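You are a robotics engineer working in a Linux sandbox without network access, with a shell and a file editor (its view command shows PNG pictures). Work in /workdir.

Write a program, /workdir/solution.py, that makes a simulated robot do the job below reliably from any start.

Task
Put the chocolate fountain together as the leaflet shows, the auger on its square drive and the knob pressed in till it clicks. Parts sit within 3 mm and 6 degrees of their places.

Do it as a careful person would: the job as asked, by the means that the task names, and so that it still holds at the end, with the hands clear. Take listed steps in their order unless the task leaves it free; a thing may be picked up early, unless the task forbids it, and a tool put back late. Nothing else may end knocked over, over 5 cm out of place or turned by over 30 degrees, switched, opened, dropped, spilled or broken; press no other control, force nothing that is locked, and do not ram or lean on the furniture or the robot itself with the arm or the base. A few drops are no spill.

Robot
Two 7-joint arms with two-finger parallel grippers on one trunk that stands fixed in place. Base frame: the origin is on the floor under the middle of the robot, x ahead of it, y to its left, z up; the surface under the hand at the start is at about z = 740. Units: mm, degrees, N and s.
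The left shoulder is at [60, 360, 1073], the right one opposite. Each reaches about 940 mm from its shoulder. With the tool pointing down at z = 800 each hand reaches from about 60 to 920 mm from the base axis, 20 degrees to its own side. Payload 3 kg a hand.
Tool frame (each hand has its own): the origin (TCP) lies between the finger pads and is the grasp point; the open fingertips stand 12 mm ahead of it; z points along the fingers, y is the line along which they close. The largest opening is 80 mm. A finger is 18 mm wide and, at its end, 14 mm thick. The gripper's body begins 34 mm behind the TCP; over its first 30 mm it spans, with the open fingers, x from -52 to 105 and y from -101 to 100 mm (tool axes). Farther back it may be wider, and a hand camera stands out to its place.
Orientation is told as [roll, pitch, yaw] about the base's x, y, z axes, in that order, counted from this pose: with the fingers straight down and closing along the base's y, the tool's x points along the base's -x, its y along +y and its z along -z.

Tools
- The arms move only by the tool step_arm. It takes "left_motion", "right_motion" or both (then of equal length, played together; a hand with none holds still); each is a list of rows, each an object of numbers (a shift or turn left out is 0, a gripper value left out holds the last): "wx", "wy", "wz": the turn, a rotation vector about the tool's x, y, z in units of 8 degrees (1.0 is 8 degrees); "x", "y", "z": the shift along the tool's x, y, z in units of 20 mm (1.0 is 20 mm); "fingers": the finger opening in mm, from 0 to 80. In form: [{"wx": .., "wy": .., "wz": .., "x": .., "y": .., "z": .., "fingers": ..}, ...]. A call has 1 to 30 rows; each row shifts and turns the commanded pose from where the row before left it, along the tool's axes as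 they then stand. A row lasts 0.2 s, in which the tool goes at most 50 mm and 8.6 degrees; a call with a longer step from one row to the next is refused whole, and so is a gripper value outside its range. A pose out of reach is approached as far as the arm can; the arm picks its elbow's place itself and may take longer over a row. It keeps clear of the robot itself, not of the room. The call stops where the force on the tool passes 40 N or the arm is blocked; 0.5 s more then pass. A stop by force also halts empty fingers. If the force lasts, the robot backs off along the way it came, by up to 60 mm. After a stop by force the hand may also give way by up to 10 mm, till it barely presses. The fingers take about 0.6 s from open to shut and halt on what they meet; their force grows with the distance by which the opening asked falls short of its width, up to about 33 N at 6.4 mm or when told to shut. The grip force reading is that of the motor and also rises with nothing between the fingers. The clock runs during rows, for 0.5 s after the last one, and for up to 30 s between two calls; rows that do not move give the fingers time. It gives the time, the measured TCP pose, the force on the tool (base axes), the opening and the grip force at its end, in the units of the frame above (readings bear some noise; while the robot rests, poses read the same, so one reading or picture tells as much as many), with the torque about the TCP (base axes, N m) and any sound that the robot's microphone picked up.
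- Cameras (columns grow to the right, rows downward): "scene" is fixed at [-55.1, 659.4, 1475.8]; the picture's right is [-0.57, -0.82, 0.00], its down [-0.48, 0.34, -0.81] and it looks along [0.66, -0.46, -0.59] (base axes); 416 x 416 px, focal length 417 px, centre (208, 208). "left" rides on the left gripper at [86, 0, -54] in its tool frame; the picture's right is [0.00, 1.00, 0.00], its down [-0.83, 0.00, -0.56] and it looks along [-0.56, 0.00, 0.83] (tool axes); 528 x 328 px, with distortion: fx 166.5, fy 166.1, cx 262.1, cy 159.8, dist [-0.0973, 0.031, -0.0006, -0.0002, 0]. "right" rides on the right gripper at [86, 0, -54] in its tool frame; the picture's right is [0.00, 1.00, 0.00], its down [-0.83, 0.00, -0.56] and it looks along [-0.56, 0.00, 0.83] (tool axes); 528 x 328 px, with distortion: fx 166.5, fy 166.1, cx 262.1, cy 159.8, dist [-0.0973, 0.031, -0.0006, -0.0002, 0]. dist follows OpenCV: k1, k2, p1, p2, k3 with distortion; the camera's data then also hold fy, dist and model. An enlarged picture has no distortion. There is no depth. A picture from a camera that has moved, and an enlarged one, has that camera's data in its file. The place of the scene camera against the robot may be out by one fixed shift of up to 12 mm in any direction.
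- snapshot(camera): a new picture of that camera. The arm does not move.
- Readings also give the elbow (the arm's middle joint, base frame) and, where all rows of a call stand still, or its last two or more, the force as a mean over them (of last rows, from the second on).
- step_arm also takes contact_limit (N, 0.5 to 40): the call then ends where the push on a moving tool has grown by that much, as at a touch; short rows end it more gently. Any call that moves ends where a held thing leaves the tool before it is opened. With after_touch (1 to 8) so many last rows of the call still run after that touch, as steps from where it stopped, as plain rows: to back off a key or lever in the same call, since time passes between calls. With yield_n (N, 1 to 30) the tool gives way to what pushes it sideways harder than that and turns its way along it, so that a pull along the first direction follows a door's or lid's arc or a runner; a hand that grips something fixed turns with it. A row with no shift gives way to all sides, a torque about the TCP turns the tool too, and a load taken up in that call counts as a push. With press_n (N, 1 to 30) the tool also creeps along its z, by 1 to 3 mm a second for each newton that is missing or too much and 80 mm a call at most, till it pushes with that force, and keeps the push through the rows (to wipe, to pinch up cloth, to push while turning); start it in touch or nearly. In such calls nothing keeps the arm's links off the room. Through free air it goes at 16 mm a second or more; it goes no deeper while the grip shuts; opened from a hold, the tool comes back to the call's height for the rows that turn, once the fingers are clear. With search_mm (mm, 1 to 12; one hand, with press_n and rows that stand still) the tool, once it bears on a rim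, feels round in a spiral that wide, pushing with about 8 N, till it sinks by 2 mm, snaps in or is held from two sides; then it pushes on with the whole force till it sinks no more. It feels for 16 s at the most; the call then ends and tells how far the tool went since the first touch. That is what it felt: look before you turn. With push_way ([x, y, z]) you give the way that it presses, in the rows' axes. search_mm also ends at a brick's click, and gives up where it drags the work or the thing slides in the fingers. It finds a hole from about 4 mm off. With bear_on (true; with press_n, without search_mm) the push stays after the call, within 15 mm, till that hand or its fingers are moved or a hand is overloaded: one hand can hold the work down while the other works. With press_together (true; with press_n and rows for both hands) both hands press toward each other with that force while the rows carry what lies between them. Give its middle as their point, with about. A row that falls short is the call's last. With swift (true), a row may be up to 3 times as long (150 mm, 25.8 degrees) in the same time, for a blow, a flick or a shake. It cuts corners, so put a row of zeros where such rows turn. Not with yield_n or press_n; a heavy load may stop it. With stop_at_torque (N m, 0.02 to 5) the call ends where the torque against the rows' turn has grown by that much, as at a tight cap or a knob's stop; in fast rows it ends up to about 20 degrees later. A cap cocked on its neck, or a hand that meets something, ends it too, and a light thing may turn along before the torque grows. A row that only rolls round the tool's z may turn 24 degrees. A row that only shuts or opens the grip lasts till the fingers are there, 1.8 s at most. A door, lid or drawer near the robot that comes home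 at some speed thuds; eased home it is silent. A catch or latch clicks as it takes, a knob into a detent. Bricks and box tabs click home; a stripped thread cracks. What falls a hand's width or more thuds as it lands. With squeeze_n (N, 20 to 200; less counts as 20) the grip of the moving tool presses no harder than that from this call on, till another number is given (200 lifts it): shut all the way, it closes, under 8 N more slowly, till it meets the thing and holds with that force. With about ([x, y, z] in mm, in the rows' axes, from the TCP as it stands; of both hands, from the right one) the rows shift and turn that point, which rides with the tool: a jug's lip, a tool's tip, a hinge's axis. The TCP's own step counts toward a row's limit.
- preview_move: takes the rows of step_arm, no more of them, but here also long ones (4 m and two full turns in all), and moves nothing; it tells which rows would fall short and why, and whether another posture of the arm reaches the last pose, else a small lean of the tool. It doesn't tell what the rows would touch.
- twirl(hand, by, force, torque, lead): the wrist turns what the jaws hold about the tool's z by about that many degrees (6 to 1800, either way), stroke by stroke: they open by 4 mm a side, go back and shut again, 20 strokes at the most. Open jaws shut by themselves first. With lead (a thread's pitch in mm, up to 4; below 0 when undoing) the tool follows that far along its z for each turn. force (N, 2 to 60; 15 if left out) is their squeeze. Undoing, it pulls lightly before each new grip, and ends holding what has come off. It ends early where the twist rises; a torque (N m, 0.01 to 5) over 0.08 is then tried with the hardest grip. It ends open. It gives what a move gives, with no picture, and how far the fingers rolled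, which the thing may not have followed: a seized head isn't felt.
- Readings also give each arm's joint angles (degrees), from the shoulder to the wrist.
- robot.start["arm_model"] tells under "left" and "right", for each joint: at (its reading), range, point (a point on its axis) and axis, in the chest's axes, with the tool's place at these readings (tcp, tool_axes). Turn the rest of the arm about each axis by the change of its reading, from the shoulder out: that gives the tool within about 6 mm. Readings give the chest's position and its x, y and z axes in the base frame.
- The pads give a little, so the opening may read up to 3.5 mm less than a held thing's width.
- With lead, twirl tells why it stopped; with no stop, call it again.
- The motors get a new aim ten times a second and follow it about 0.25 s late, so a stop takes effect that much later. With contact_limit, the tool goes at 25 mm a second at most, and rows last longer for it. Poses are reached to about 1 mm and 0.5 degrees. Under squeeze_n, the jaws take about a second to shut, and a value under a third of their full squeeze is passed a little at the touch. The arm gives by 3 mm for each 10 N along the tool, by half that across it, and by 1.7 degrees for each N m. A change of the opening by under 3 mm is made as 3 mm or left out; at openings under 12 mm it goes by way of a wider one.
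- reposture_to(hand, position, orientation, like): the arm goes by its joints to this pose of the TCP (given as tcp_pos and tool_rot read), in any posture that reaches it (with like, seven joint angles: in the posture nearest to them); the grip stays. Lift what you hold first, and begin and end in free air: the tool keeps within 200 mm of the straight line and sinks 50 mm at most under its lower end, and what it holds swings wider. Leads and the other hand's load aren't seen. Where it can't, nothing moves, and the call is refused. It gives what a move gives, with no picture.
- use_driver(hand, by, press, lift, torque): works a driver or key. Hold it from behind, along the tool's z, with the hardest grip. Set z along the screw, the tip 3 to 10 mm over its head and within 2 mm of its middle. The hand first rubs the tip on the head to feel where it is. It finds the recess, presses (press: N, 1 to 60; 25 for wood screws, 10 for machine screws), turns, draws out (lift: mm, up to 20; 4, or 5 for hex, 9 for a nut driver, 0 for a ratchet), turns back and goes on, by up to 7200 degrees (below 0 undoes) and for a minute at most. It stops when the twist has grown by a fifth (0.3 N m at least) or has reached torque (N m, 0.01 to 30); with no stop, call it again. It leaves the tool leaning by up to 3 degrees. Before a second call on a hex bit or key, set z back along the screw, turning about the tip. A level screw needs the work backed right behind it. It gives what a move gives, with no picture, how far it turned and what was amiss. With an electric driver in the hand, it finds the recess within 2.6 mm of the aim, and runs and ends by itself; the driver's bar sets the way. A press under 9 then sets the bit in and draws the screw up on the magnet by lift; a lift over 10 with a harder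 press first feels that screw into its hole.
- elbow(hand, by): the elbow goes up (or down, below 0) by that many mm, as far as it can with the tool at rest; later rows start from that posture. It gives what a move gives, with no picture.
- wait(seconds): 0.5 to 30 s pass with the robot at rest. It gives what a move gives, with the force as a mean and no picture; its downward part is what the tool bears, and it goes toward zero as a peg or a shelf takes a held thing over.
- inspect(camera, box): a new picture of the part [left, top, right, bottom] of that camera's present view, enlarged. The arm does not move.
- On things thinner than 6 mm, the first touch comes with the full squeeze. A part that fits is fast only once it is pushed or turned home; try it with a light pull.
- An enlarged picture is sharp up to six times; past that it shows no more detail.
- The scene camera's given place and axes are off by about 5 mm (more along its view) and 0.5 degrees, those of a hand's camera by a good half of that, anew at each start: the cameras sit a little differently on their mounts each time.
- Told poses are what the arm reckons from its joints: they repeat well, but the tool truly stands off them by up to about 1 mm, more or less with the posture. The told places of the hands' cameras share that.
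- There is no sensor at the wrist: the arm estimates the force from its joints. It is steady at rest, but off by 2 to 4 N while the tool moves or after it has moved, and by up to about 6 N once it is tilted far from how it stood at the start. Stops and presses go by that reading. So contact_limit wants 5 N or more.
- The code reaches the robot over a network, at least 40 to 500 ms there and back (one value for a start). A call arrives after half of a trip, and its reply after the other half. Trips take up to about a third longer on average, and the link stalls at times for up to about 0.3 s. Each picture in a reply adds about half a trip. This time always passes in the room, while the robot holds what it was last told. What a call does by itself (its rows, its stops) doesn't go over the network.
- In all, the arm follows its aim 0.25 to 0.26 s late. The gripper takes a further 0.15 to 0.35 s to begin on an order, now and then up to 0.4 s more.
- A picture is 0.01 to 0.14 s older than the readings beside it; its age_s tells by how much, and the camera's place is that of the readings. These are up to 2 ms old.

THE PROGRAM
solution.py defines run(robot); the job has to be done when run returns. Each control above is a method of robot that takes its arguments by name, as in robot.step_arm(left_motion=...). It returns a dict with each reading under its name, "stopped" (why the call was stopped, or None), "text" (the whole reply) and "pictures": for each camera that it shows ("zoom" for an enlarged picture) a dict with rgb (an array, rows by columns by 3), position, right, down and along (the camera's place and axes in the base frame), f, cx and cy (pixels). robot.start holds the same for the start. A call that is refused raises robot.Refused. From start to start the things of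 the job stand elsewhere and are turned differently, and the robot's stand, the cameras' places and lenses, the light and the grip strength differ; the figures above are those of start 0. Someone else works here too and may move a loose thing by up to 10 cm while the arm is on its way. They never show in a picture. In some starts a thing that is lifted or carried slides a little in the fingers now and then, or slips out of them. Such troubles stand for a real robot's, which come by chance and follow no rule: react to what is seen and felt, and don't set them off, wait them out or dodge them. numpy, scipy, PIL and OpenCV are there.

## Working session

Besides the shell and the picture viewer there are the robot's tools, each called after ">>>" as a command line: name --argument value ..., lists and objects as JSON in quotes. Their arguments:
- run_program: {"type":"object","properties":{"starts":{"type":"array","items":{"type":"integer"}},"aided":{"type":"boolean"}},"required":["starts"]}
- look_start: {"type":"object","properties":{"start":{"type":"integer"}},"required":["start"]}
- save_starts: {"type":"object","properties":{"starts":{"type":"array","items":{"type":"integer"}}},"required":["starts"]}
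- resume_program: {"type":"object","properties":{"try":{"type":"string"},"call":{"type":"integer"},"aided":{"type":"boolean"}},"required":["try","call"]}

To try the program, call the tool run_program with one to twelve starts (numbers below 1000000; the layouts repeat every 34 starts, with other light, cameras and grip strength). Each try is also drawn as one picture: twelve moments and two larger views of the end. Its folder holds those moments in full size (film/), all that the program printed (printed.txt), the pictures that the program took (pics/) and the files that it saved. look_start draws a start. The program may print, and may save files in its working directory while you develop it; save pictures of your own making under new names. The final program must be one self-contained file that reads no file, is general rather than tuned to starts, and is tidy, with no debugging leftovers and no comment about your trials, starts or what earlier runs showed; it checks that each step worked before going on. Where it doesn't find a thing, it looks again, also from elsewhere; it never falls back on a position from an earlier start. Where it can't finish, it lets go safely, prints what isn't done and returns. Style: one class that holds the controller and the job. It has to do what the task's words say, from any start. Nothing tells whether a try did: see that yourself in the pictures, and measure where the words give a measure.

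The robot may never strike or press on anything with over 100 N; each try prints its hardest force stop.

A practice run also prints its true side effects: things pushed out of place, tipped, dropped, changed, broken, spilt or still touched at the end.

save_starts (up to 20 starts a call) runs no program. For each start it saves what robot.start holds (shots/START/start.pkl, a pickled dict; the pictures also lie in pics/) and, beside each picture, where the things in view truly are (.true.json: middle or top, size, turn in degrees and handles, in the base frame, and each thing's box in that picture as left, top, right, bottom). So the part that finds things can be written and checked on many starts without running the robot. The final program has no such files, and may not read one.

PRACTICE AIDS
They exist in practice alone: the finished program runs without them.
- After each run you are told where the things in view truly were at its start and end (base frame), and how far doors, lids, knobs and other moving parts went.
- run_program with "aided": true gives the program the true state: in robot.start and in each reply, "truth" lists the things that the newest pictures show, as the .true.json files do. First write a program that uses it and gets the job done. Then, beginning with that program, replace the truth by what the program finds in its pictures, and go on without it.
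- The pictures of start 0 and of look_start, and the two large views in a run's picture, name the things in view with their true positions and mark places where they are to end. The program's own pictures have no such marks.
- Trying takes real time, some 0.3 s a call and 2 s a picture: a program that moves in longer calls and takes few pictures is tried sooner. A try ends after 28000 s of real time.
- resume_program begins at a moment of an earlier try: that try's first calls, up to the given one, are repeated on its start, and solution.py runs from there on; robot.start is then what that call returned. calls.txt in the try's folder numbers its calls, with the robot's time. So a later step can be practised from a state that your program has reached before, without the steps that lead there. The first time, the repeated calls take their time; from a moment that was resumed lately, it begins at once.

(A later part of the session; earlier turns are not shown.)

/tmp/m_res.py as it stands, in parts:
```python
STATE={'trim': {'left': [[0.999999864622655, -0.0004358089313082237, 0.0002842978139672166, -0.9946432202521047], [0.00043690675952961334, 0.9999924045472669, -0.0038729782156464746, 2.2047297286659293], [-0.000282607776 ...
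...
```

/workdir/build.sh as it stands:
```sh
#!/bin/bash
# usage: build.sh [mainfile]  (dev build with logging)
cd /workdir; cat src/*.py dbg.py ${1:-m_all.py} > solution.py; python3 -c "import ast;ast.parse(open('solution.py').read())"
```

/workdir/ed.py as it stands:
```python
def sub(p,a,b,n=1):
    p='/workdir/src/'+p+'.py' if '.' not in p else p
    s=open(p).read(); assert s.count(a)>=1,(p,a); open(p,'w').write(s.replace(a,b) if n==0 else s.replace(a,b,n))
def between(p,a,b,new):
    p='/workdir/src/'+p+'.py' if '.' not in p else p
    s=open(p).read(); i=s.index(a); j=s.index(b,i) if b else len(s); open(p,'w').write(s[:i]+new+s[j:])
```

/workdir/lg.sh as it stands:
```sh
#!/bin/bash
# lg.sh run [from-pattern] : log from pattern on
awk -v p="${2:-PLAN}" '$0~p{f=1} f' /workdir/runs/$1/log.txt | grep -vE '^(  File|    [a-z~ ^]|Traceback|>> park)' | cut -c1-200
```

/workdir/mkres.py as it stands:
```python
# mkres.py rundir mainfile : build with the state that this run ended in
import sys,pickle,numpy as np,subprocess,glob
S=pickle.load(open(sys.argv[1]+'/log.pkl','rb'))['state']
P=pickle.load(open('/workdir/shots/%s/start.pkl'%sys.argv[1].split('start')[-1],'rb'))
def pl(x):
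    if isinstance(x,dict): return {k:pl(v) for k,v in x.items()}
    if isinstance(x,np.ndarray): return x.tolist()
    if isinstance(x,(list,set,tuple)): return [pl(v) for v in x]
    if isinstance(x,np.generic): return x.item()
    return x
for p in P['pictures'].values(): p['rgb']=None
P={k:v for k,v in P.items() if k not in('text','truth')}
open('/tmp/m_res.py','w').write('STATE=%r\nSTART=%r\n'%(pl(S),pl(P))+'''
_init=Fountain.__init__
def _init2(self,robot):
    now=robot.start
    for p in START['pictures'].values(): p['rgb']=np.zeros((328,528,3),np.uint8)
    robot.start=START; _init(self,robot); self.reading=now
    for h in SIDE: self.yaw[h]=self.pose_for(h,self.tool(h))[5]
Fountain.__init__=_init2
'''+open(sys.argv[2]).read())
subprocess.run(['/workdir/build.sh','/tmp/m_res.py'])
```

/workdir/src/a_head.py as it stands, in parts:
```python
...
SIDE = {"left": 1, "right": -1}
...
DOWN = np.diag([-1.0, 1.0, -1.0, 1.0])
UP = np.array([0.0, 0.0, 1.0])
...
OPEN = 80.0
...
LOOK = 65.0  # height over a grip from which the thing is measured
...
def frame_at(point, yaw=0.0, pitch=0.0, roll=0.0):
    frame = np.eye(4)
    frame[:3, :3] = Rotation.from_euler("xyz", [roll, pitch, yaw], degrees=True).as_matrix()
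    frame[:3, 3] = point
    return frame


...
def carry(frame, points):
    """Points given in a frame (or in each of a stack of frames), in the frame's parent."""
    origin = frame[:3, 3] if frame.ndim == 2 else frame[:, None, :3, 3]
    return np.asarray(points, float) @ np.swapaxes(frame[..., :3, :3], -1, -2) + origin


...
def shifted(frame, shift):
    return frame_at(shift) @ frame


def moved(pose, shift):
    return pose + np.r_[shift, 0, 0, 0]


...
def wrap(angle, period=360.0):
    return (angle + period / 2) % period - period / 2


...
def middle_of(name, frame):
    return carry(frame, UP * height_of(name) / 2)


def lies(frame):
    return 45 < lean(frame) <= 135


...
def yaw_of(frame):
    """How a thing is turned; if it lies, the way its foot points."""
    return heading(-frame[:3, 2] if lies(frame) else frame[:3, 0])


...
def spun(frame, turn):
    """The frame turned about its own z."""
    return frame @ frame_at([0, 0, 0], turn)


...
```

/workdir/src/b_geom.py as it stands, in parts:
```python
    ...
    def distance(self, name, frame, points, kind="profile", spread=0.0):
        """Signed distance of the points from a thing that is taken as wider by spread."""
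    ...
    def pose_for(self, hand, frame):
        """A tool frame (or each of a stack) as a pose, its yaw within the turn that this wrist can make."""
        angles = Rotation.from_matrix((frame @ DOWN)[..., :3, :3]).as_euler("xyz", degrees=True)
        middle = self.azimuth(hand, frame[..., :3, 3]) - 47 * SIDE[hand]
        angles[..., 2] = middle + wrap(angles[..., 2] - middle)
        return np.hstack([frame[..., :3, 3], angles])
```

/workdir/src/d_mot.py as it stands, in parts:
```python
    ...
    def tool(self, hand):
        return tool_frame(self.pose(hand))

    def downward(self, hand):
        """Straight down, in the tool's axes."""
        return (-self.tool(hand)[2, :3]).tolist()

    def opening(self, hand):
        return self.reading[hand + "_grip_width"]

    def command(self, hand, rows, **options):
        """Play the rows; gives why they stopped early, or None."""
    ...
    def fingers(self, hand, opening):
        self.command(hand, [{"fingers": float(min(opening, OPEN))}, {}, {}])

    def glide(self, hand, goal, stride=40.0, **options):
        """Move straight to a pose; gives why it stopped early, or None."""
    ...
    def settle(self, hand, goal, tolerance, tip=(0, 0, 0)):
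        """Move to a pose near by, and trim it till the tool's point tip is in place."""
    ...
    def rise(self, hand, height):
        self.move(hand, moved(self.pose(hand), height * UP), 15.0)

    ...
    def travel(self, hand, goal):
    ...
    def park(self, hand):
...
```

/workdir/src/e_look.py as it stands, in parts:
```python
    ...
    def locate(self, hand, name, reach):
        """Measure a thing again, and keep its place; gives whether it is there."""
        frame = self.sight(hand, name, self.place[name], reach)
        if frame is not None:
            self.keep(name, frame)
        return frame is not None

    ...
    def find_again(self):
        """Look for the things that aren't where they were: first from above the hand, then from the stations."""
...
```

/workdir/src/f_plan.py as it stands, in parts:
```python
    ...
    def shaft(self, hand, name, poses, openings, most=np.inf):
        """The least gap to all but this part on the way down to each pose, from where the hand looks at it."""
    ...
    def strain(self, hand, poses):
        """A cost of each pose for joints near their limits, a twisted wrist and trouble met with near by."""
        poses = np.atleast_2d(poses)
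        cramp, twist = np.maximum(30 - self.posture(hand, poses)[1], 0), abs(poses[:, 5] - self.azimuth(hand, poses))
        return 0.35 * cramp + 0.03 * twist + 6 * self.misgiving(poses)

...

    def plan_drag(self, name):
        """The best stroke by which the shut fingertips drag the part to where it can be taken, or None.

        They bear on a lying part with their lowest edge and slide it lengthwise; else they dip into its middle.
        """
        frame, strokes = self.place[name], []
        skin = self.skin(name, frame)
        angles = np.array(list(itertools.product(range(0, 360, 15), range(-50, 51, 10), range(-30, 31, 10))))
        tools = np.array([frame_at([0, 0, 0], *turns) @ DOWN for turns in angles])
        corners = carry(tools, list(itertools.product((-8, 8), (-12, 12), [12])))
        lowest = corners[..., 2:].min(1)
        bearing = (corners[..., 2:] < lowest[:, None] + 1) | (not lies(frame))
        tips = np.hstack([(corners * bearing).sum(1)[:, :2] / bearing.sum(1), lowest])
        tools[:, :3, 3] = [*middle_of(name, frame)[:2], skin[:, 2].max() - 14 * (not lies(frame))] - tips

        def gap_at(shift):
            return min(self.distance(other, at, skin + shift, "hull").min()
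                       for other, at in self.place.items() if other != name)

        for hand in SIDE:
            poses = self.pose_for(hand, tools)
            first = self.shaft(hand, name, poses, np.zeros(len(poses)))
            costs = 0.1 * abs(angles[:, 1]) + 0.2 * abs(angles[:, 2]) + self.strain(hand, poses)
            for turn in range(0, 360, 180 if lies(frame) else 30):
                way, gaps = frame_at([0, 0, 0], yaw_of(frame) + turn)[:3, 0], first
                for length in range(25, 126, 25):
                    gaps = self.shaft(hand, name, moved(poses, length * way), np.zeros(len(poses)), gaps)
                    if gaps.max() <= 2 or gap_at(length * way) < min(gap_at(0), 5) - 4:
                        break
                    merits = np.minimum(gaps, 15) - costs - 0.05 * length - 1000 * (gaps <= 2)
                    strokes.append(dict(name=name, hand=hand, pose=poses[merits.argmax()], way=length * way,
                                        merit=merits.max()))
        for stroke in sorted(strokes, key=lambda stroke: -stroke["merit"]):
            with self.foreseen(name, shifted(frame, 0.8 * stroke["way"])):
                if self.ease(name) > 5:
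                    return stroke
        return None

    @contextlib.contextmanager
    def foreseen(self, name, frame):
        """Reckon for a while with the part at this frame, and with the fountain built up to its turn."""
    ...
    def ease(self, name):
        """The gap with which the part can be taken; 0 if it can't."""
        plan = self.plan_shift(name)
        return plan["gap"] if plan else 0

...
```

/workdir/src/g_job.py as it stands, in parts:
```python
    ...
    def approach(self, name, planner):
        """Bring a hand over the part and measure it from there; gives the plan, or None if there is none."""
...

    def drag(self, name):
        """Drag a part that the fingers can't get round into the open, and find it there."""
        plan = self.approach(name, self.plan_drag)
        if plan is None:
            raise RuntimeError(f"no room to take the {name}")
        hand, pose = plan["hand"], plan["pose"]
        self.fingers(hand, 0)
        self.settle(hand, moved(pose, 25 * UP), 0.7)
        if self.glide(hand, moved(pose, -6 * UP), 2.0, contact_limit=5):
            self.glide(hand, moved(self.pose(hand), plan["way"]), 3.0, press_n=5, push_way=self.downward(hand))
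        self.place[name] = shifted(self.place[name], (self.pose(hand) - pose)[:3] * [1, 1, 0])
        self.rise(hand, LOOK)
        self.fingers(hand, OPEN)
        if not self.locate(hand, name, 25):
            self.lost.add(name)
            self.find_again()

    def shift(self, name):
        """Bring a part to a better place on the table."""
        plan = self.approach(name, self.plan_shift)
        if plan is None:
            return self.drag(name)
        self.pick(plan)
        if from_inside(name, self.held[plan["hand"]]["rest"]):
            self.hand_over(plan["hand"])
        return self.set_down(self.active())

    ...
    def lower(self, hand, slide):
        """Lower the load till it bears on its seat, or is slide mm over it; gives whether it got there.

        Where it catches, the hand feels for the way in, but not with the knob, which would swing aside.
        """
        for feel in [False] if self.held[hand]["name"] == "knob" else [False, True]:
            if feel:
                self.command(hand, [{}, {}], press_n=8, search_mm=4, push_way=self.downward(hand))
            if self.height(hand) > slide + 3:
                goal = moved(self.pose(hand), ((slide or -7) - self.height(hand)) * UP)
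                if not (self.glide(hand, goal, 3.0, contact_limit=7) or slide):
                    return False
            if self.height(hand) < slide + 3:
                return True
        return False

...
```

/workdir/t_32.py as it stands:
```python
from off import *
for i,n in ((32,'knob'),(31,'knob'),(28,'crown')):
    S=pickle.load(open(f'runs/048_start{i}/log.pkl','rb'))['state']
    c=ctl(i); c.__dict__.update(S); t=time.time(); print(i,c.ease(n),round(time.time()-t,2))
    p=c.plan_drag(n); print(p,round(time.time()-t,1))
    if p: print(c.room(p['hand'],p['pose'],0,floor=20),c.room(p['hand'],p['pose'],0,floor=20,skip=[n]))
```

```bash
cd /workdir && ./lg.sh 049_start32 'fit knob' | head -48 | cut -c1-220; grep -n "heard" runs/049_start32/replies.txt | cut -c1-400 | head
```

```text
>> fit knob
>> shift knob
>> drag knob
   #1 t463 r n15 [ 339.6 -469.3 1079.4] [ 0.  -0.2  0.3] F [ 0.2  0.2 -2. ] w 79.9 J [-14 -48  -7 158  -5  69 -17] dE [-11 -31  -1]  
   #2 t467 l n13 [810.1 406.  842.4] [  9.7 -10.   30. ] F [1.2 0.8 1.4] w 79.9 J [  4  51  -7  78 -10  49  37] dE [  0 -17  -1]  
  #3 seek knob l q0.75 [829.3 394.1 751. ] lean 90.0 yaw -6.1 d [38.4 -3.2  0. ] truth d[-0.1  0.2  0. ] yaw -7.0 tilt 90 1.2s
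   #4 t470 l n3 [809.6 406.4 842.3] [10.  -9.8 30. ] F [0.5 1.7 1.9] w 0.0 J [  4  51  -7  77 -10  49  37] dE [  0 -17   0]  
   #5 t472 l n4 [810.2 408.1 802.5] [ 10.2 -10.3  30.5] F [1.5 0.5 2.6] w 0.0 J [  4  55  -8  76 -11  46  39] dE [  1 -19   0]  
   #6 t473 l n2 [809.6 407.3 801.6] [ 10.2 -10.3  30.5] F [1.9 0.7 2.2] w 0.0 J [  4  55  -8  76 -11  46  39] dE [  1 -20   0]  
   #7 t476 l n17 [810.5 407.  777.4] [10.  -9.8 31. ] F [-0.8  0.2  2.9] w 0.0 J [  4  58  -8  74 -10  45  39] dE [  0 -20   0] {'contact_limit': 5} STOP stopped in row 15  the force on the tool chang
MOVED knob [810.0, 396.0, 751.0] -> [797.0, 397.0, 755.0] last seen at call 7 now 8
   #8 t479 l n10 [785.  410.3 778.6] [ 9.9 -9.9 31.1] F [0.8 1.8 4.9] w 0.0 J [  5  53  -8  83 -11  41  40] dE [  0 -23  -1] {'press_n': 5, 'push_way': [0.17020949916603254, -0.1711142858302575, 0.970
MOVED knob [797.0, 397.0, 755.0] -> [799.0, 394.0, 751.0] last seen at call 8 now 9
   #9 t481 l n6 [784.6 410.  841.7] [10.  -9.8 31. ] F [ 0.8 -0.4  0.9] w 0.0 J [  5  46  -8  86 -11  46  39] dE [  1 -21   0]  
   #10 t483 l n3 [784.7 410.1 841.7] [10.  -9.8 31. ] F [ 0.8 -0.4  0.9] w 79.9 J [  5  46  -8  86 -11  46  39] dE [  1 -21   0]  
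  #11 seek knob l q0.80 [818.7 392.8 751. ] lean 90.0 yaw -4.4 d [52.8 -8.5  0. ] truth d[0.3 0.3 0. ] yaw -95.0 tilt 90 2.1s
>> shift knob
   #12 t490 l n18 [798.1 396.3 826.4] [  8.2 -12.3 -79.7] F [-0.1  0.   1.5] w 79.9 J [-29  53  30  87 -19  38 -76] dE [-10  87 -18]  
   #13 t491 l n0 [797.7 396.4 826.1] [  8.2 -12.4 -79.6] ELBOW J [-17  48  15  88   1  36 -87] dE [-4 43 -4] 
  #14 seek knob l q0.76 [818.3 392.5 751. ] lean 90.0 yaw -5.2 d [38.4 -3.3 -0. ] truth d[-0.1  0.3 -0. ] yaw -95.0 tilt 90 1.5s
PLAN knob left [797.5 396.2 761.    8.  -12.  -80.2] merit -7 gap 6 40
>> pick
   #15 t494 l n3 [797.7 396.1 826. ] [  8.2 -12.3 -79.6] F [ 0.6 -0.3  1.8] w 58.1 J [-17  48  15  88   1  36 -87] dE [-4 43 -4]  
   #16 t496 l n4 [797.4 395.8 791.2] [  7.9 -11.9 -80. ] F [ 0.3 -0.9  2.9] w 58.1 J [-16  52  15  86   0  34 -87] dE [-5 43 -4]  
  #17 seek knob l q0.75 [818.7 392.1 751. ] lean 90.0 yaw -5.1 d [39.3 -3.9  0. ] truth d[ 0.3 -0.2  0. ] yaw -95.0 tilt 90 0.6s
   #18 t499 l n9 [798.9 396.4 760.4] [  7.9 -11.9 -80. ] F [ 0.4 -1.3  3.1] w 58.1 J [-16  56  14  84  -1  32 -88] dE [-5 44 -4] {'contact_limit': 8} 
   #19 t500 l n2 [798.3 395.7 760.8] [  7.9 -11.9 -80. ] F [ 1.1 -1.2  2.2] w 58.1 J [-16  56  14  84  -1  32 -88] dE [-5 44 -4]  
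MOVED knob stand [807.0, 353.0, 750.0] -> [810.0, 352.0, 750.0] last seen at call 19 now 20
   #20 t502 l n3 [798.3 395.7 760.8] [  7.9 -11.9 -80. ] F [ 1.1 -1.   2.2] w 38.4 J [-16  56  14  84  -1  32 -88] dE [-5 44 -4]  
   #21 t504 l n6 [798.  396.2 800.7] [  7.9 -11.9 -80. ] F [0.4 0.1 1.3] w 38.4 J [-17  52  15  86   0  35 -87] dE [-4 44 -4]  
>> set_down left
   #22 t510 l n10 [680.8 442.6 811.2] [   8.2  -11.6 -140.1] F [ 0.  -0.5  1.4] w 38.4 J [ -38   42   30  104  -10   45 -145] dE [-18  86 -15]  
   #23 t511 l n0 [680.9 442.3 811. ] [   8.2  -11.6 -140.1] ELBOW J [ -33   41   25  104   -5   44 -148] dE [-15  69 -10] 
   #24 t512 l n0 [680.9 442.2 811.1] [   8.2  -11.6 -140.1] ELBOW J [ -25   39   16  104    4   44 -154] dE [-9 44 -4] 
   #25 t514 l n3 [680.7 442.5 786.4] [   7.7  -11.7 -140. ] F [-1.9 -1.2  0.6] w 38.4 J [ -24   42   16  104    3   43 -154] dE [-10  45  -4]  
   #26 t516 l n13 [680.3 442.9 760.6] [   7.8  -12.2 -140. ] F [-1.8 -0.3  1.3] w 38.4 J [ -24   45   15  102    2   41 -154] dE [-10  48  -4] {'contact_limit': 6} STOP stopped in row 11  the force on
   #27 t518 l n3 [680.3 442.8 760.5] [   7.8  -12.2 -140. ] F [-1.8 -0.3  1.5] w 50.4 J [ -24   45   15  102    2   41 -154] dE [-10  48  -4]  
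   #28 t519 l n4 [680.1 442.6 806. ] [   7.8  -12.1 -140. ] F [-0.4 -1.8 -0.2] w 50.4 J [ -25   40   17  104    3   45 -153] dE [-9 46 -4]  
   #29 t521 l n3 [680.  442.6 805.6] [   7.8  -12.2 -140. ] F [-1.3 -2.3  0.3] w 79.9 J [ -25   40   17  104    3   45 -153] dE [-9 46 -4]  
   #30 t527 l n24 [676.4 449.4 813.2] [  4.2  16.2 -12.7] F [0.  0.1 1.2] w 79.9 J [ 16  43 -25  97  10  57 -25] dE [  6 -68 -10]  
   #31 t532 l n24 [671.8 457.4 822.5] [  0.3  45.1 115. ] F [-0.9 -1.1  3. ] w 79.9 J [  2  38 -23 109  76  61  43] dE [ 18 -56  -8]  
   #32 t533 l n0 [671.8 457.1 822.4] [  0.3  45.1 115. ] ELBOW J [ -6  37 -14 109  72  57  44] dE [ 11 -33  -2] 
  #33 seek knob l q0.59 [682.3 421.2 751. ] lean 90.0 yaw -65.7 d [ 10.9 -37.    0. ] truth d[-0.7  1.   0. ] yaw -155.0 tilt 90 1.4s
   #34 t536 l n2 [667.  455.4 822.2] [ -0.2  44.9 114.3] F [-0.3 -2.7  3.2] w 79.9 J [ -6  36 -14 110  72  57  44] dE [ 11 -32  -3]  
  #35 seek knob l q0.79 [682.9 421.8 751. ] lean 90.0 yaw -65.2 d [ 16.6 -35.    0. ] truth d[-0.3  1.5 -0. ] yaw -155.0 tilt 90 1.3s
PLAN knob left [667.3 455.6 756.8  -0.   45.  114.8] merit 30 gap 16 22
>> pick
   #36 t539 l n3 [666.9 455.4 822.1] [ -0.1  44.9 114.3] F [-0.2 -2.6  3.2] w 40.1 J [ -6  36 -14 110  72  57  44] dE [ 11 -32  -3]  
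32:#44 ['stopped', 'text', 'clock', 'chest position', 'chest axes', 'heard', 'truth', 'pictures']clock: 553.9 left joints allow a turn about the tool's z of: [260.0, -70.0] heard: thud stopped in row 11 (left hand): the held thing left the tool; the commanded pose is now the measured one
33:#45 ['stopped', 'text', 'clock', 'chest position', 'chest axes', 'heard', 'truth', 'pictures']clock: 555.6 left joints allow a turn about the tool's z of: [260.0, -70.0] heard: thud, thud, thud
```

View /workdir/runs/049_start32/film.png

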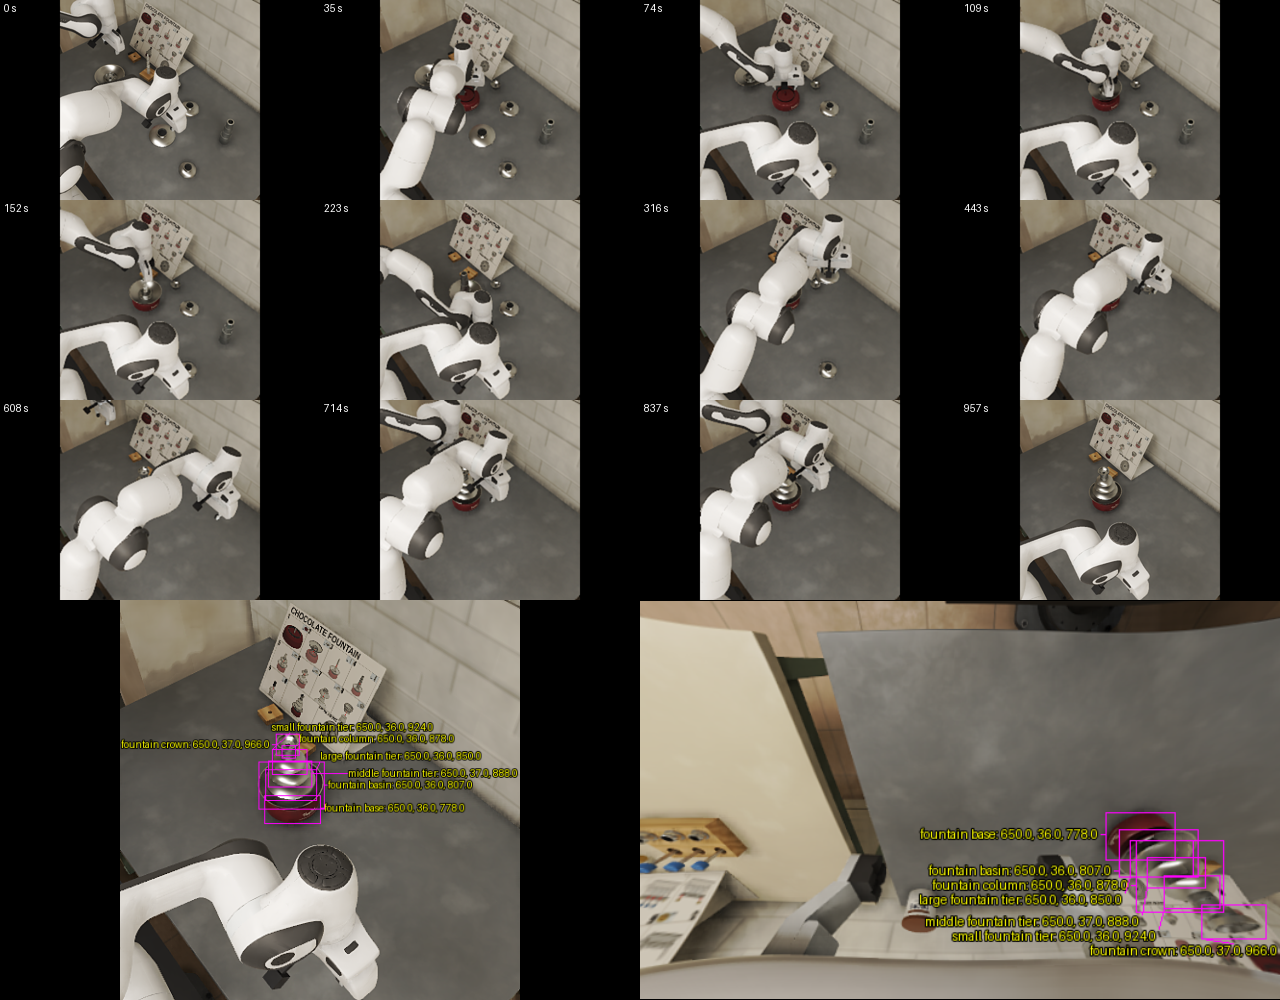

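```bash
cd /workdir && ./lg.sh 049_start32 'fit knob' | sed -n 49,66p | cut -c1-220; cat slips.py | head -30; grep -h -B4 'the knob slipped' runs/0{28,29,41,44,48}_*/log.txt | grep 'left the tool' | cut -c1-110
```

```text
   #37 t540 l n4 [667.7 455.  786.7] [  0.   44.9 114.9] F [-2.4 -1.5  3.1] w 40.1 J [ -6  41 -12 108  74  55  41] dE [ 10 -32  -2]  
  #38 seek knob l q0.71 [682.6 421.5 751. ] lean 90.0 yaw -65.5 d [ 16.  -35.7   0. ] truth d[-0.5  1.3  0. ] yaw -155.0 tilt 90 0.6s
   #39 t544 l n9 [667.4 455.5 757. ] [ -0.1  44.9 114.3] F [-0.3 -1.7  2.8] w 40.1 J [ -7  45 -12 106  75  55  39] dE [ 10 -31  -3] {'contact_limit': 8} 
   #40 t545 l n3 [667.4 455.5 756.9] [  0.   44.9 114.4] F [-0.2 -1.9  2.8] w 20.6 J [ -7  45 -12 106  76  55  39] dE [ 10 -31  -3]  
   #41 t547 l n6 [667.1 455.4 796.6] [  0.   44.9 114.3] F [-2.  -1.7  2.1] w 20.6 J [ -7  39 -12 109  73  56  42] dE [ 10 -31  -2]  
>> put left
  #42 seek knob l q0.87 [683.  421.7 791. ] lean 89.8 yaw -65.2 d [0.6 0.2 0.3] truth d[-0.2  1.4  0.1] yaw -155.0 tilt 90 0.4s
   #43 t551 l n10 [ 666.5  456.6 1040.5] [  0.   44.9 114.3] F [-1.7 -2.2  2.2] w 20.6 J [ -4  14 -17 112  56  66  65] dE [  6 -16  -1]  
   #44 t554 l n23 [ 662.4  365.4 1040.5] [-0.1 23.5 64.7] F [0.1 0.6 0.7] w 0.0 J [  4  18 -12  98  24  79  49] dE [  3 -15  -1]  STOP stopped in row 11  the held thing left the tool; the commanded  h
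   #45 t556 l n3 [ 662.4  365.2 1040.7] [-0.1 23.6 64.7] F [0.7 0.6 0.8] w 33.1 J [  4  18 -12  98  24  79  49] dE [  2 -15  -1]   heard: thud, thud, thud
   #46 t557 l n4 [ 662.   365.  1085.3] [-0.1 23.6 64.7] F [-2.6 -1.9  1.3] w 33.1 J [  4  17 -12  94  23  84  51] dE [  2 -14  -1]  
   #47 t559 l n3 [ 662.1  364.9 1085.2] [-0.1 23.6 64.7] F [-2.6 -1.9  1.3] w 79.4 J [  4  17 -12  94  23  84  51] dE [  2 -14  -1]  
!! put the knob slipped out of the fingers
>> fit knob
   #48 t560 l n2 [ 662.1  364.9 1085.2] [-0.1 23.6 64.7] F [-2.6 -1.9  1.3] w 79.4 J [  4  17 -12  94  23  84  51] dE [  2 -14  -1]  
  #50 seek knob l q0.82 [785.1 323.6 751. ] lean 90.0 yaw -97.4 d [ 32.6 -19.2  -0. ] truth d[-102.4  767.9  740. ] yaw -138.0 tilt 90 0.8s
  #51 seek knob l q0.39 [842.3 176.7 751. ] lean 90.0 yaw 90.4 d [19.8  8.   0. ] truth d[-47.6 582.2 740. ] yaw -138.0 tilt 90 0.8s
  #52 seek knob l q0.36 [842.4 379.3 751. ] lean 90.0 yaw -90.0 d [ 17.9 -13.4   0. ] truth d[-47.6 823.8 740. ] yaw -138.0 tilt 90 0.8s
import glob,re,sys,numpy as np
for d in sorted(sum([glob.glob('runs/'+p+'*/log.txt') for p in sys.argv[1].split(',')],[])):
    L=open(d).read().split('\n'); out=[]; held=None
    for l in L:
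        m=re.match(r'PLAN (.*?) (left|right)',l)
        if m: name=m[1]; held=None; P=None
        m=re.match(r'   #(\d+) t(\d+) (\w) n(\d+) \[(.*?)\] \[(.*?)\] F.* w ([\d.]+)',l)
        if m:
            p=np.array(m[5].split(),float); t=int(m[2])
            if held is not None and m[3]==held['h']: held['d']+=np.linalg.norm(p-held['p']); held['p']=p; held['t1']=t
            last=(p,t,m[3],float(m[7]))
            if held is None and 'name' in dir() and P is not None and m[4]=='3' and float(m[7])<P-5: held=dict(p=p,p0=p,d=0,t0=t,t1=t,h=m[3])
            P=float(m[7])
        m=re.match(r'  #\d+ seek (.*?) [lr] q.* d \[(.*?)\] truth',l)
        if m and held and m[1]==name:
            dd=np.array(m[2].split(),float)
            if np.linalg.norm(dd)>3: out.append(f"slid {name[:3]} {dd} at {held['d']:.0f}mm")
        if l.startswith('!!') and 'slipped' in l and held: out.append(f"OUT {name[:3]} {held['d']:.0f}mm {held['t1']-held['t0']}s h{held['p'][2]-held['p0'][2]:.0f}"); held=None
        if l.startswith(('LOW','>> check')): held=None
    if out: print(d[5:-8],'; '.join(out))
   #270 t475 l n21 [ 642.2  157.1 1062.6] [ 0.2 19.4 43.4] F [ 0.3 -0.3 -0.1] w 0.0 J [ 9 19  7 94 14 78 54] d
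   #286 t506 l n6 [825.3 293.8 798.4] [-7.6 -0.3 13.2] F [ 0.1 -0.2 -0.2] w 0.0 J [ 0 59  5 67  4 51 14] dE [ 
   #245 t405 l n7 [479.2 155.5 844.5] [  0.   15.1 -28.2] F [-0.3  1.  -0.1] w 0.0 J [ 22  16   4 133  -2  46 
   #314 t537 l n20 [ 653.8  127.  1066. ] [ -0.4  -5.2 -16.1] F [-0.2  0.3  1.3] w 0.0 J [ 13  13   9 104  -2 
   #292 t493 l n10 [626.4 390.1 805.4] [ 0.1 -0.1  5.8] F [-0.2 -1.1 -1.6] w 0.0 J [  4  29  -7 123   7  28  -
   #287 t507 r n6 [384.8 211.2 796.1] [ -0.1  44.7 143.8] F [-0.4  1.3  0.8] w 0.0 J [ 57  52  17  86 -59  74 
```

```bash
cd /workdir && cat > m_drag.py <<'E'
def _main(c):
    for k, v in STATE.items():
        if k in ('trim', 'place'): v = {a: np.array(b) for a, b in v.items()}
        if k in ('calibrated', 'lost'): v = set(v)
        setattr(c, k, v)
    h = 'left'; c.park('right')
    for pitch, roll, dy, press, L in ((-15, 0, 0, 5, 40), (-15, 0, 0, 9, 40), (0, 0, 0, 5, 40), (-30, 0, 0, 5, 40), (-10, 10, 35, 5, 30), (-10, 10, 35, 9, 30)):
        F = c.place['knob']; m = middle_of('knob', F); yaw = wrap(yaw_of(F), 180)
        T = frame_at([0, 0, 0], yaw + dy, pitch, roll) @ DOWN
        k = carry(T, list(itertools.product((-8, 8), (-12, 12), [12]))); b = k[:, 2] < k[:, 2].min() + 1
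        T[:3, 3] = [m[0], m[1], 762] - np.r_[k[b, :2].mean(0), k[:, 2].min()]
        pose = c.pose_for(h, T); way = -L * frame_at([0, 0, 0], yaw)[:3, 0]
        c.travel(h, moved(pose, LOOK * UP)); c.fingers(h, 0); c.settle(h, moved(pose, 15 * UP), 0.7)
        t0 = np.array(_TRUTH['knob']['centre'])
        c.glide(h, moved(pose, -6 * UP), 2.0, contact_limit=5); p0 = c.pose(h)
        c.glide(h, moved(c.pose(h), way), 3.0, press_n=press, push_way=c.downward(h)); p1 = c.pose(h); f = c.reading[h + '_ft_force']
        c.rise(h, LOOK); c.fingers(h, OPEN)
        c.place['knob'] = shifted(F, 0.7 * way); ok = c.locate(h, 'knob', 25)
        print(pitch, roll, press, 'touch', (p0 - pose)[:3], 'hand', (p1 - p0)[:3], 'knob', _TRUTH['knob']['centre'] - t0, _TRUTH['knob']['yaw'], f, ok)
E
python3 mkres.py runs/048_start32 m_drag.py
```

```text
(no output)
```

>>> resume_program --try "048_start32" --call 285 --aided true

```text
start 32: the program ran to its end; ended at 521 s after 30 calls; force stops 0; side effects: none; picture: runs/050_start32/film.png
truly, at the start (base frame, mm): fountain base middle [650.0, 36.0, 778.0], turned 1.0 degrees; fountain basin middle [591.0, 306.0, 757.0], turned -145.0 degrees; auger middle [783.0, 179.0, 837.0], turned -82.0 degrees; fountain column middle [794.0, -415.0, 824.0], turned -112.0 degrees; large fountain tier middle [575.0, -194.0, 756.0], turned -83.0 degrees; middle fountain tier middle [799.0, -160.0, 756.0], turned -76.0 degrees; small fountain tier middle [546.0, -412.0, 756.0], turned 167.0 degrees; fountain crown middle [845.0, 5.0, 753.0], turned -63.0 degrees; crown knob middle [810.0, 396.0, 751.0], turned -7.0 degrees; auger stand middle [783.0, 179.0, 761.0], turned -82.0 degrees; knob stand middle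 [807.0, 353.0, 750.0], turned -94.0 degrees
truly, at the end (base frame, mm): fountain base middle [650.0, 36.0, 778.0], turned 1.0 degrees; fountain basin middle [650.0, 36.0, 807.0], turned -175.0 degrees; fountain column middle [650.0, 36.0, 878.0], turned -83.0 degrees; large fountain tier middle [650.0, 36.0, 850.0], turned -65.0 degrees; middle fountain tier middle [650.0, 37.0, 888.0], turned -92.0 degrees; small fountain tier middle [650.0, 36.0, 924.0], turned 125.0 degrees; fountain crown middle [650.0, 37.0, 966.0], turned -19.0 degrees; crown knob middle [811.0, 397.0, 751.0], turned 83.0 degrees; knob stand middle [807.0, 352.0, 750.0], turned -94.0 degrees; leaflet middle [954.0, 270.0, 873.0], turned -90.0 degrees; auger stand middle [783.0, 179.0, 761.0], turned -82.0 degrees
MOVED knob call 8
-15 0 5 touch [-0.  -0.8  0.3] hand [-40.2   5.7  -7.6] knob [0. 2. 0.] 84.0 [0.1, 0.2, 2.4] True
-15 0 9 touch [0.4 0.6 0.3] hand [-40.3   4.3  -8.3] knob [1. 0. 0.] 84.0 [1.1, -0.7, 2.2] True
0 0 5 touch [ 0.2 -0.   0.1] hand [-40.3   5.2  -3. ] knob [ 0. -1.  0.] 83.0 [1.3, 0.1, 1.4] True
ion.py", line 846, in travel
    raise RuntimeError(f"no free way for the {hand} arm")
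RuntimeError: no free way for the left arm

clock 521 calls 30 cpu 7 stack 8 click False
```

```bash
cd /workdir && python3 - <<'E'
from ed import *
between('f_plan','    def plan_drag(self','    @contextlib','''    def plan_drag(self, name):
        """The best stroke of the shut fingertips that brings the part toward where it can be taken, or None.

        They roll a lying part under their lowest edge, half as far as they go, and hook into a standing one.
        """
        frame, tilts, strokes = self.place[name], range(-45, 46, 15), []
        skin, rolls = self.skin(name, frame), lies(frame)
        angles = np.array(list(itertools.product(range(0, 360, 30), tilts, tilts)))
        tools = np.array([spun(frame_at([0, 0, 0], 0, *tilt), turn) @ DOWN for turn, *tilt in angles])
        x, y, z = np.moveaxis(carry(tools, list(itertools.product((-7, 7), (-11, 11), [12]))), -1, 0)
        x, y = (np.ma.array(v, mask=rolls & (z > z.min(1, keepdims=True) + 1)) for v in (x, y))
        tools[:, :3, 3] = -np.stack([x.max(1) + 3 if rolls else x.mean(1), y.mean(1), z.min(1)], 1)
        top = [*middle_of(name, frame)[:2], skin[:, 2].max() - 12 * (not rolls)]
        farthest = 2 * (x.max(1) - x.min(1)).data + 16 if rolls else np.inf

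        def gap_at(shift):
            return min(self.distance(other, at, skin + shift, "hull").min()
                       for other, at in self.place.items() if other != name)

        for hand, turn in itertools.product(SIDE, range(90, 450, 180 if rolls else 30)):
            start, gaps = frame_at(top, yaw_of(frame) + turn), np.inf
            poses, way = self.pose_for(hand, start @ tools), start[:3, 0]
            costs = 0.1 * abs(angles[:, 1:]).sum(1) + self.strain(hand, poses)
            for length in (0, 15, 40, 60, 85, 110):
                gaps = self.shaft(hand, name, moved(poses, length * way), np.zeros(len(poses)), gaps)
                gaps[length > farthest] = 0
                shift = (35 if rolls else 0.8 * length) * way
                if gaps.max() <= 2 or gap_at(shift) < min(gap_at(0), 5) - 2:
                    break
                merits = np.minimum(gaps, 15) - costs - 0.2 * abs(length - 60) - 1000 * (gaps <= 2)
                strokes += [dict(name=name, hand=hand, pose=poses[merits.argmax()], way=length * way, shift=shift,
                                 merit=merits.max())] * (length > 0)
        for stroke in sorted(strokes, key=lambda stroke: -stroke["merit"]):
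            with self.foreseen(name, shifted(frame, stroke["shift"])):
                if self.ease(name) > 5:
                    return stroke
        return None

''')
between('g_job','    def drag(self, name)','    def shift(self','''    def drag(self, name):
        """Roll or draw a part that the fingers can't get round into the open, and find it there."""
        plan = self.approach(name, self.plan_drag)
        if plan is None:
            raise RuntimeError(f"no room to take the {name}")
        hand, rolls = plan["hand"], lies(self.place[name])
        self.fingers(hand, 0)
        self.settle(hand, moved(plan["pose"], 25 * UP), 0.7)
        self.glide(hand, moved(plan["pose"], -6 * UP), 2.0, contact_limit=5)
        self.rise(hand, -1.5 if rolls else 1.5)
        start = self.pose(hand)
        self.glide(hand, moved(start, plan["way"]), 3.0, contact_limit=12)
        self.place[name] = shifted(self.place[name], (self.pose(hand) - start)[:3] * [1, 1, 0] / (1 + rolls))
        self.rise(hand, LOOK)
        self.fingers(hand, OPEN)
        if not self.locate(hand, name, 25):
            self.lost.add(name)
            self.find_again()

''')
sub('g_job','''                self.command(hand, [{}, {}], press_n=8, search_mm=4, push_way=self.downward(hand))
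''','''                way = [float(v) for v in -self.tool(hand)[2, :3]]
                self.command(hand, [{}, {}], press_n=8, search_mm=4, push_way=way)
''')
between('d_mot','    def downward(self','    def opening(self','')
E
export OMP_NUM_THREADS=1; python3 t_32.py;  python3 mkres.py runs/048_start32 m_rest.py
```

```text
32 0 0.82
{'name': 'knob', 'hand': 'left', 'pose': array([811.57, 401.36, 776.96,  13.06,  -7.44,  22.38]), 'way': array([ 1.77, 14.9 ,  0.  ]), 'shift': array([ 4.12, 34.76,  0.  ]), 'merit': np.float64(-4.913033654562215)} 2.0
[0.5] [7.94]
31 0 0.91
None 2.5
28 0 0.12
{'name': 'crown', 'hand': 'right', 'pose': array([854.68, -16.91, 771.66,  26.57,  37.76, -80.77]), 'way': array([-30.  , -51.96,   0.  ]), 'shift': array([-24.  , -41.57,   0.  ]), 'merit': np.float64(-11.391224509769962)} 0.8
[-0.5] [8.61]
```

>>> resume_program --try "048_start32" --call 285 --aided true

```text
start 32: the program ran to its end; ended at 611 s after 82 calls; force stops 0; side effects: none; picture: runs/051_start32/film.png
truly, at the start (base frame, mm): fountain base middle [650.0, 36.0, 778.0], turned 1.0 degrees; fountain basin middle [591.0, 306.0, 757.0], turned -145.0 degrees; auger middle [783.0, 179.0, 837.0], turned -82.0 degrees; fountain column middle [794.0, -415.0, 824.0], turned -112.0 degrees; large fountain tier middle [575.0, -194.0, 756.0], turned -83.0 degrees; middle fountain tier middle [799.0, -160.0, 756.0], turned -76.0 degrees; small fountain tier middle [546.0, -412.0, 756.0], turned 167.0 degrees; fountain crown middle [845.0, 5.0, 753.0], turned -63.0 degrees; crown knob middle [810.0, 396.0, 751.0], turned -7.0 degrees; auger stand middle [783.0, 179.0, 761.0], turned -82.0 degrees; knob stand middle [807.0, 353.0,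 750.0], turned -94.0 degrees
truly, at the end (base frame, mm): fountain base middle [650.0, 36.0, 778.0], turned 1.0 degrees; fountain basin middle [650.0, 36.0, 807.0], turned -175.0 degrees; fountain column middle [650.0, 36.0, 878.0], turned -83.0 degrees; large fountain tier middle [650.0, 36.0, 850.0], turned -65.0 degrees; middle fountain tier middle [650.0, 36.0, 888.0], turned -92.0 degrees; small fountain tier middle [650.0, 35.0, 924.0], turned 125.0 degrees; fountain crown middle [650.0, 36.0, 966.0], turned -19.0 degrees; crown knob middle [650.0, 36.0, 977.0], turned 119.0 degrees
MOVED knob call 9
MOVED knob call 19
MOVED knob call 20
Trouble: no grip brings the knob onto the fountain
clock 611 calls 82 cpu 25 stack 9 click True
```

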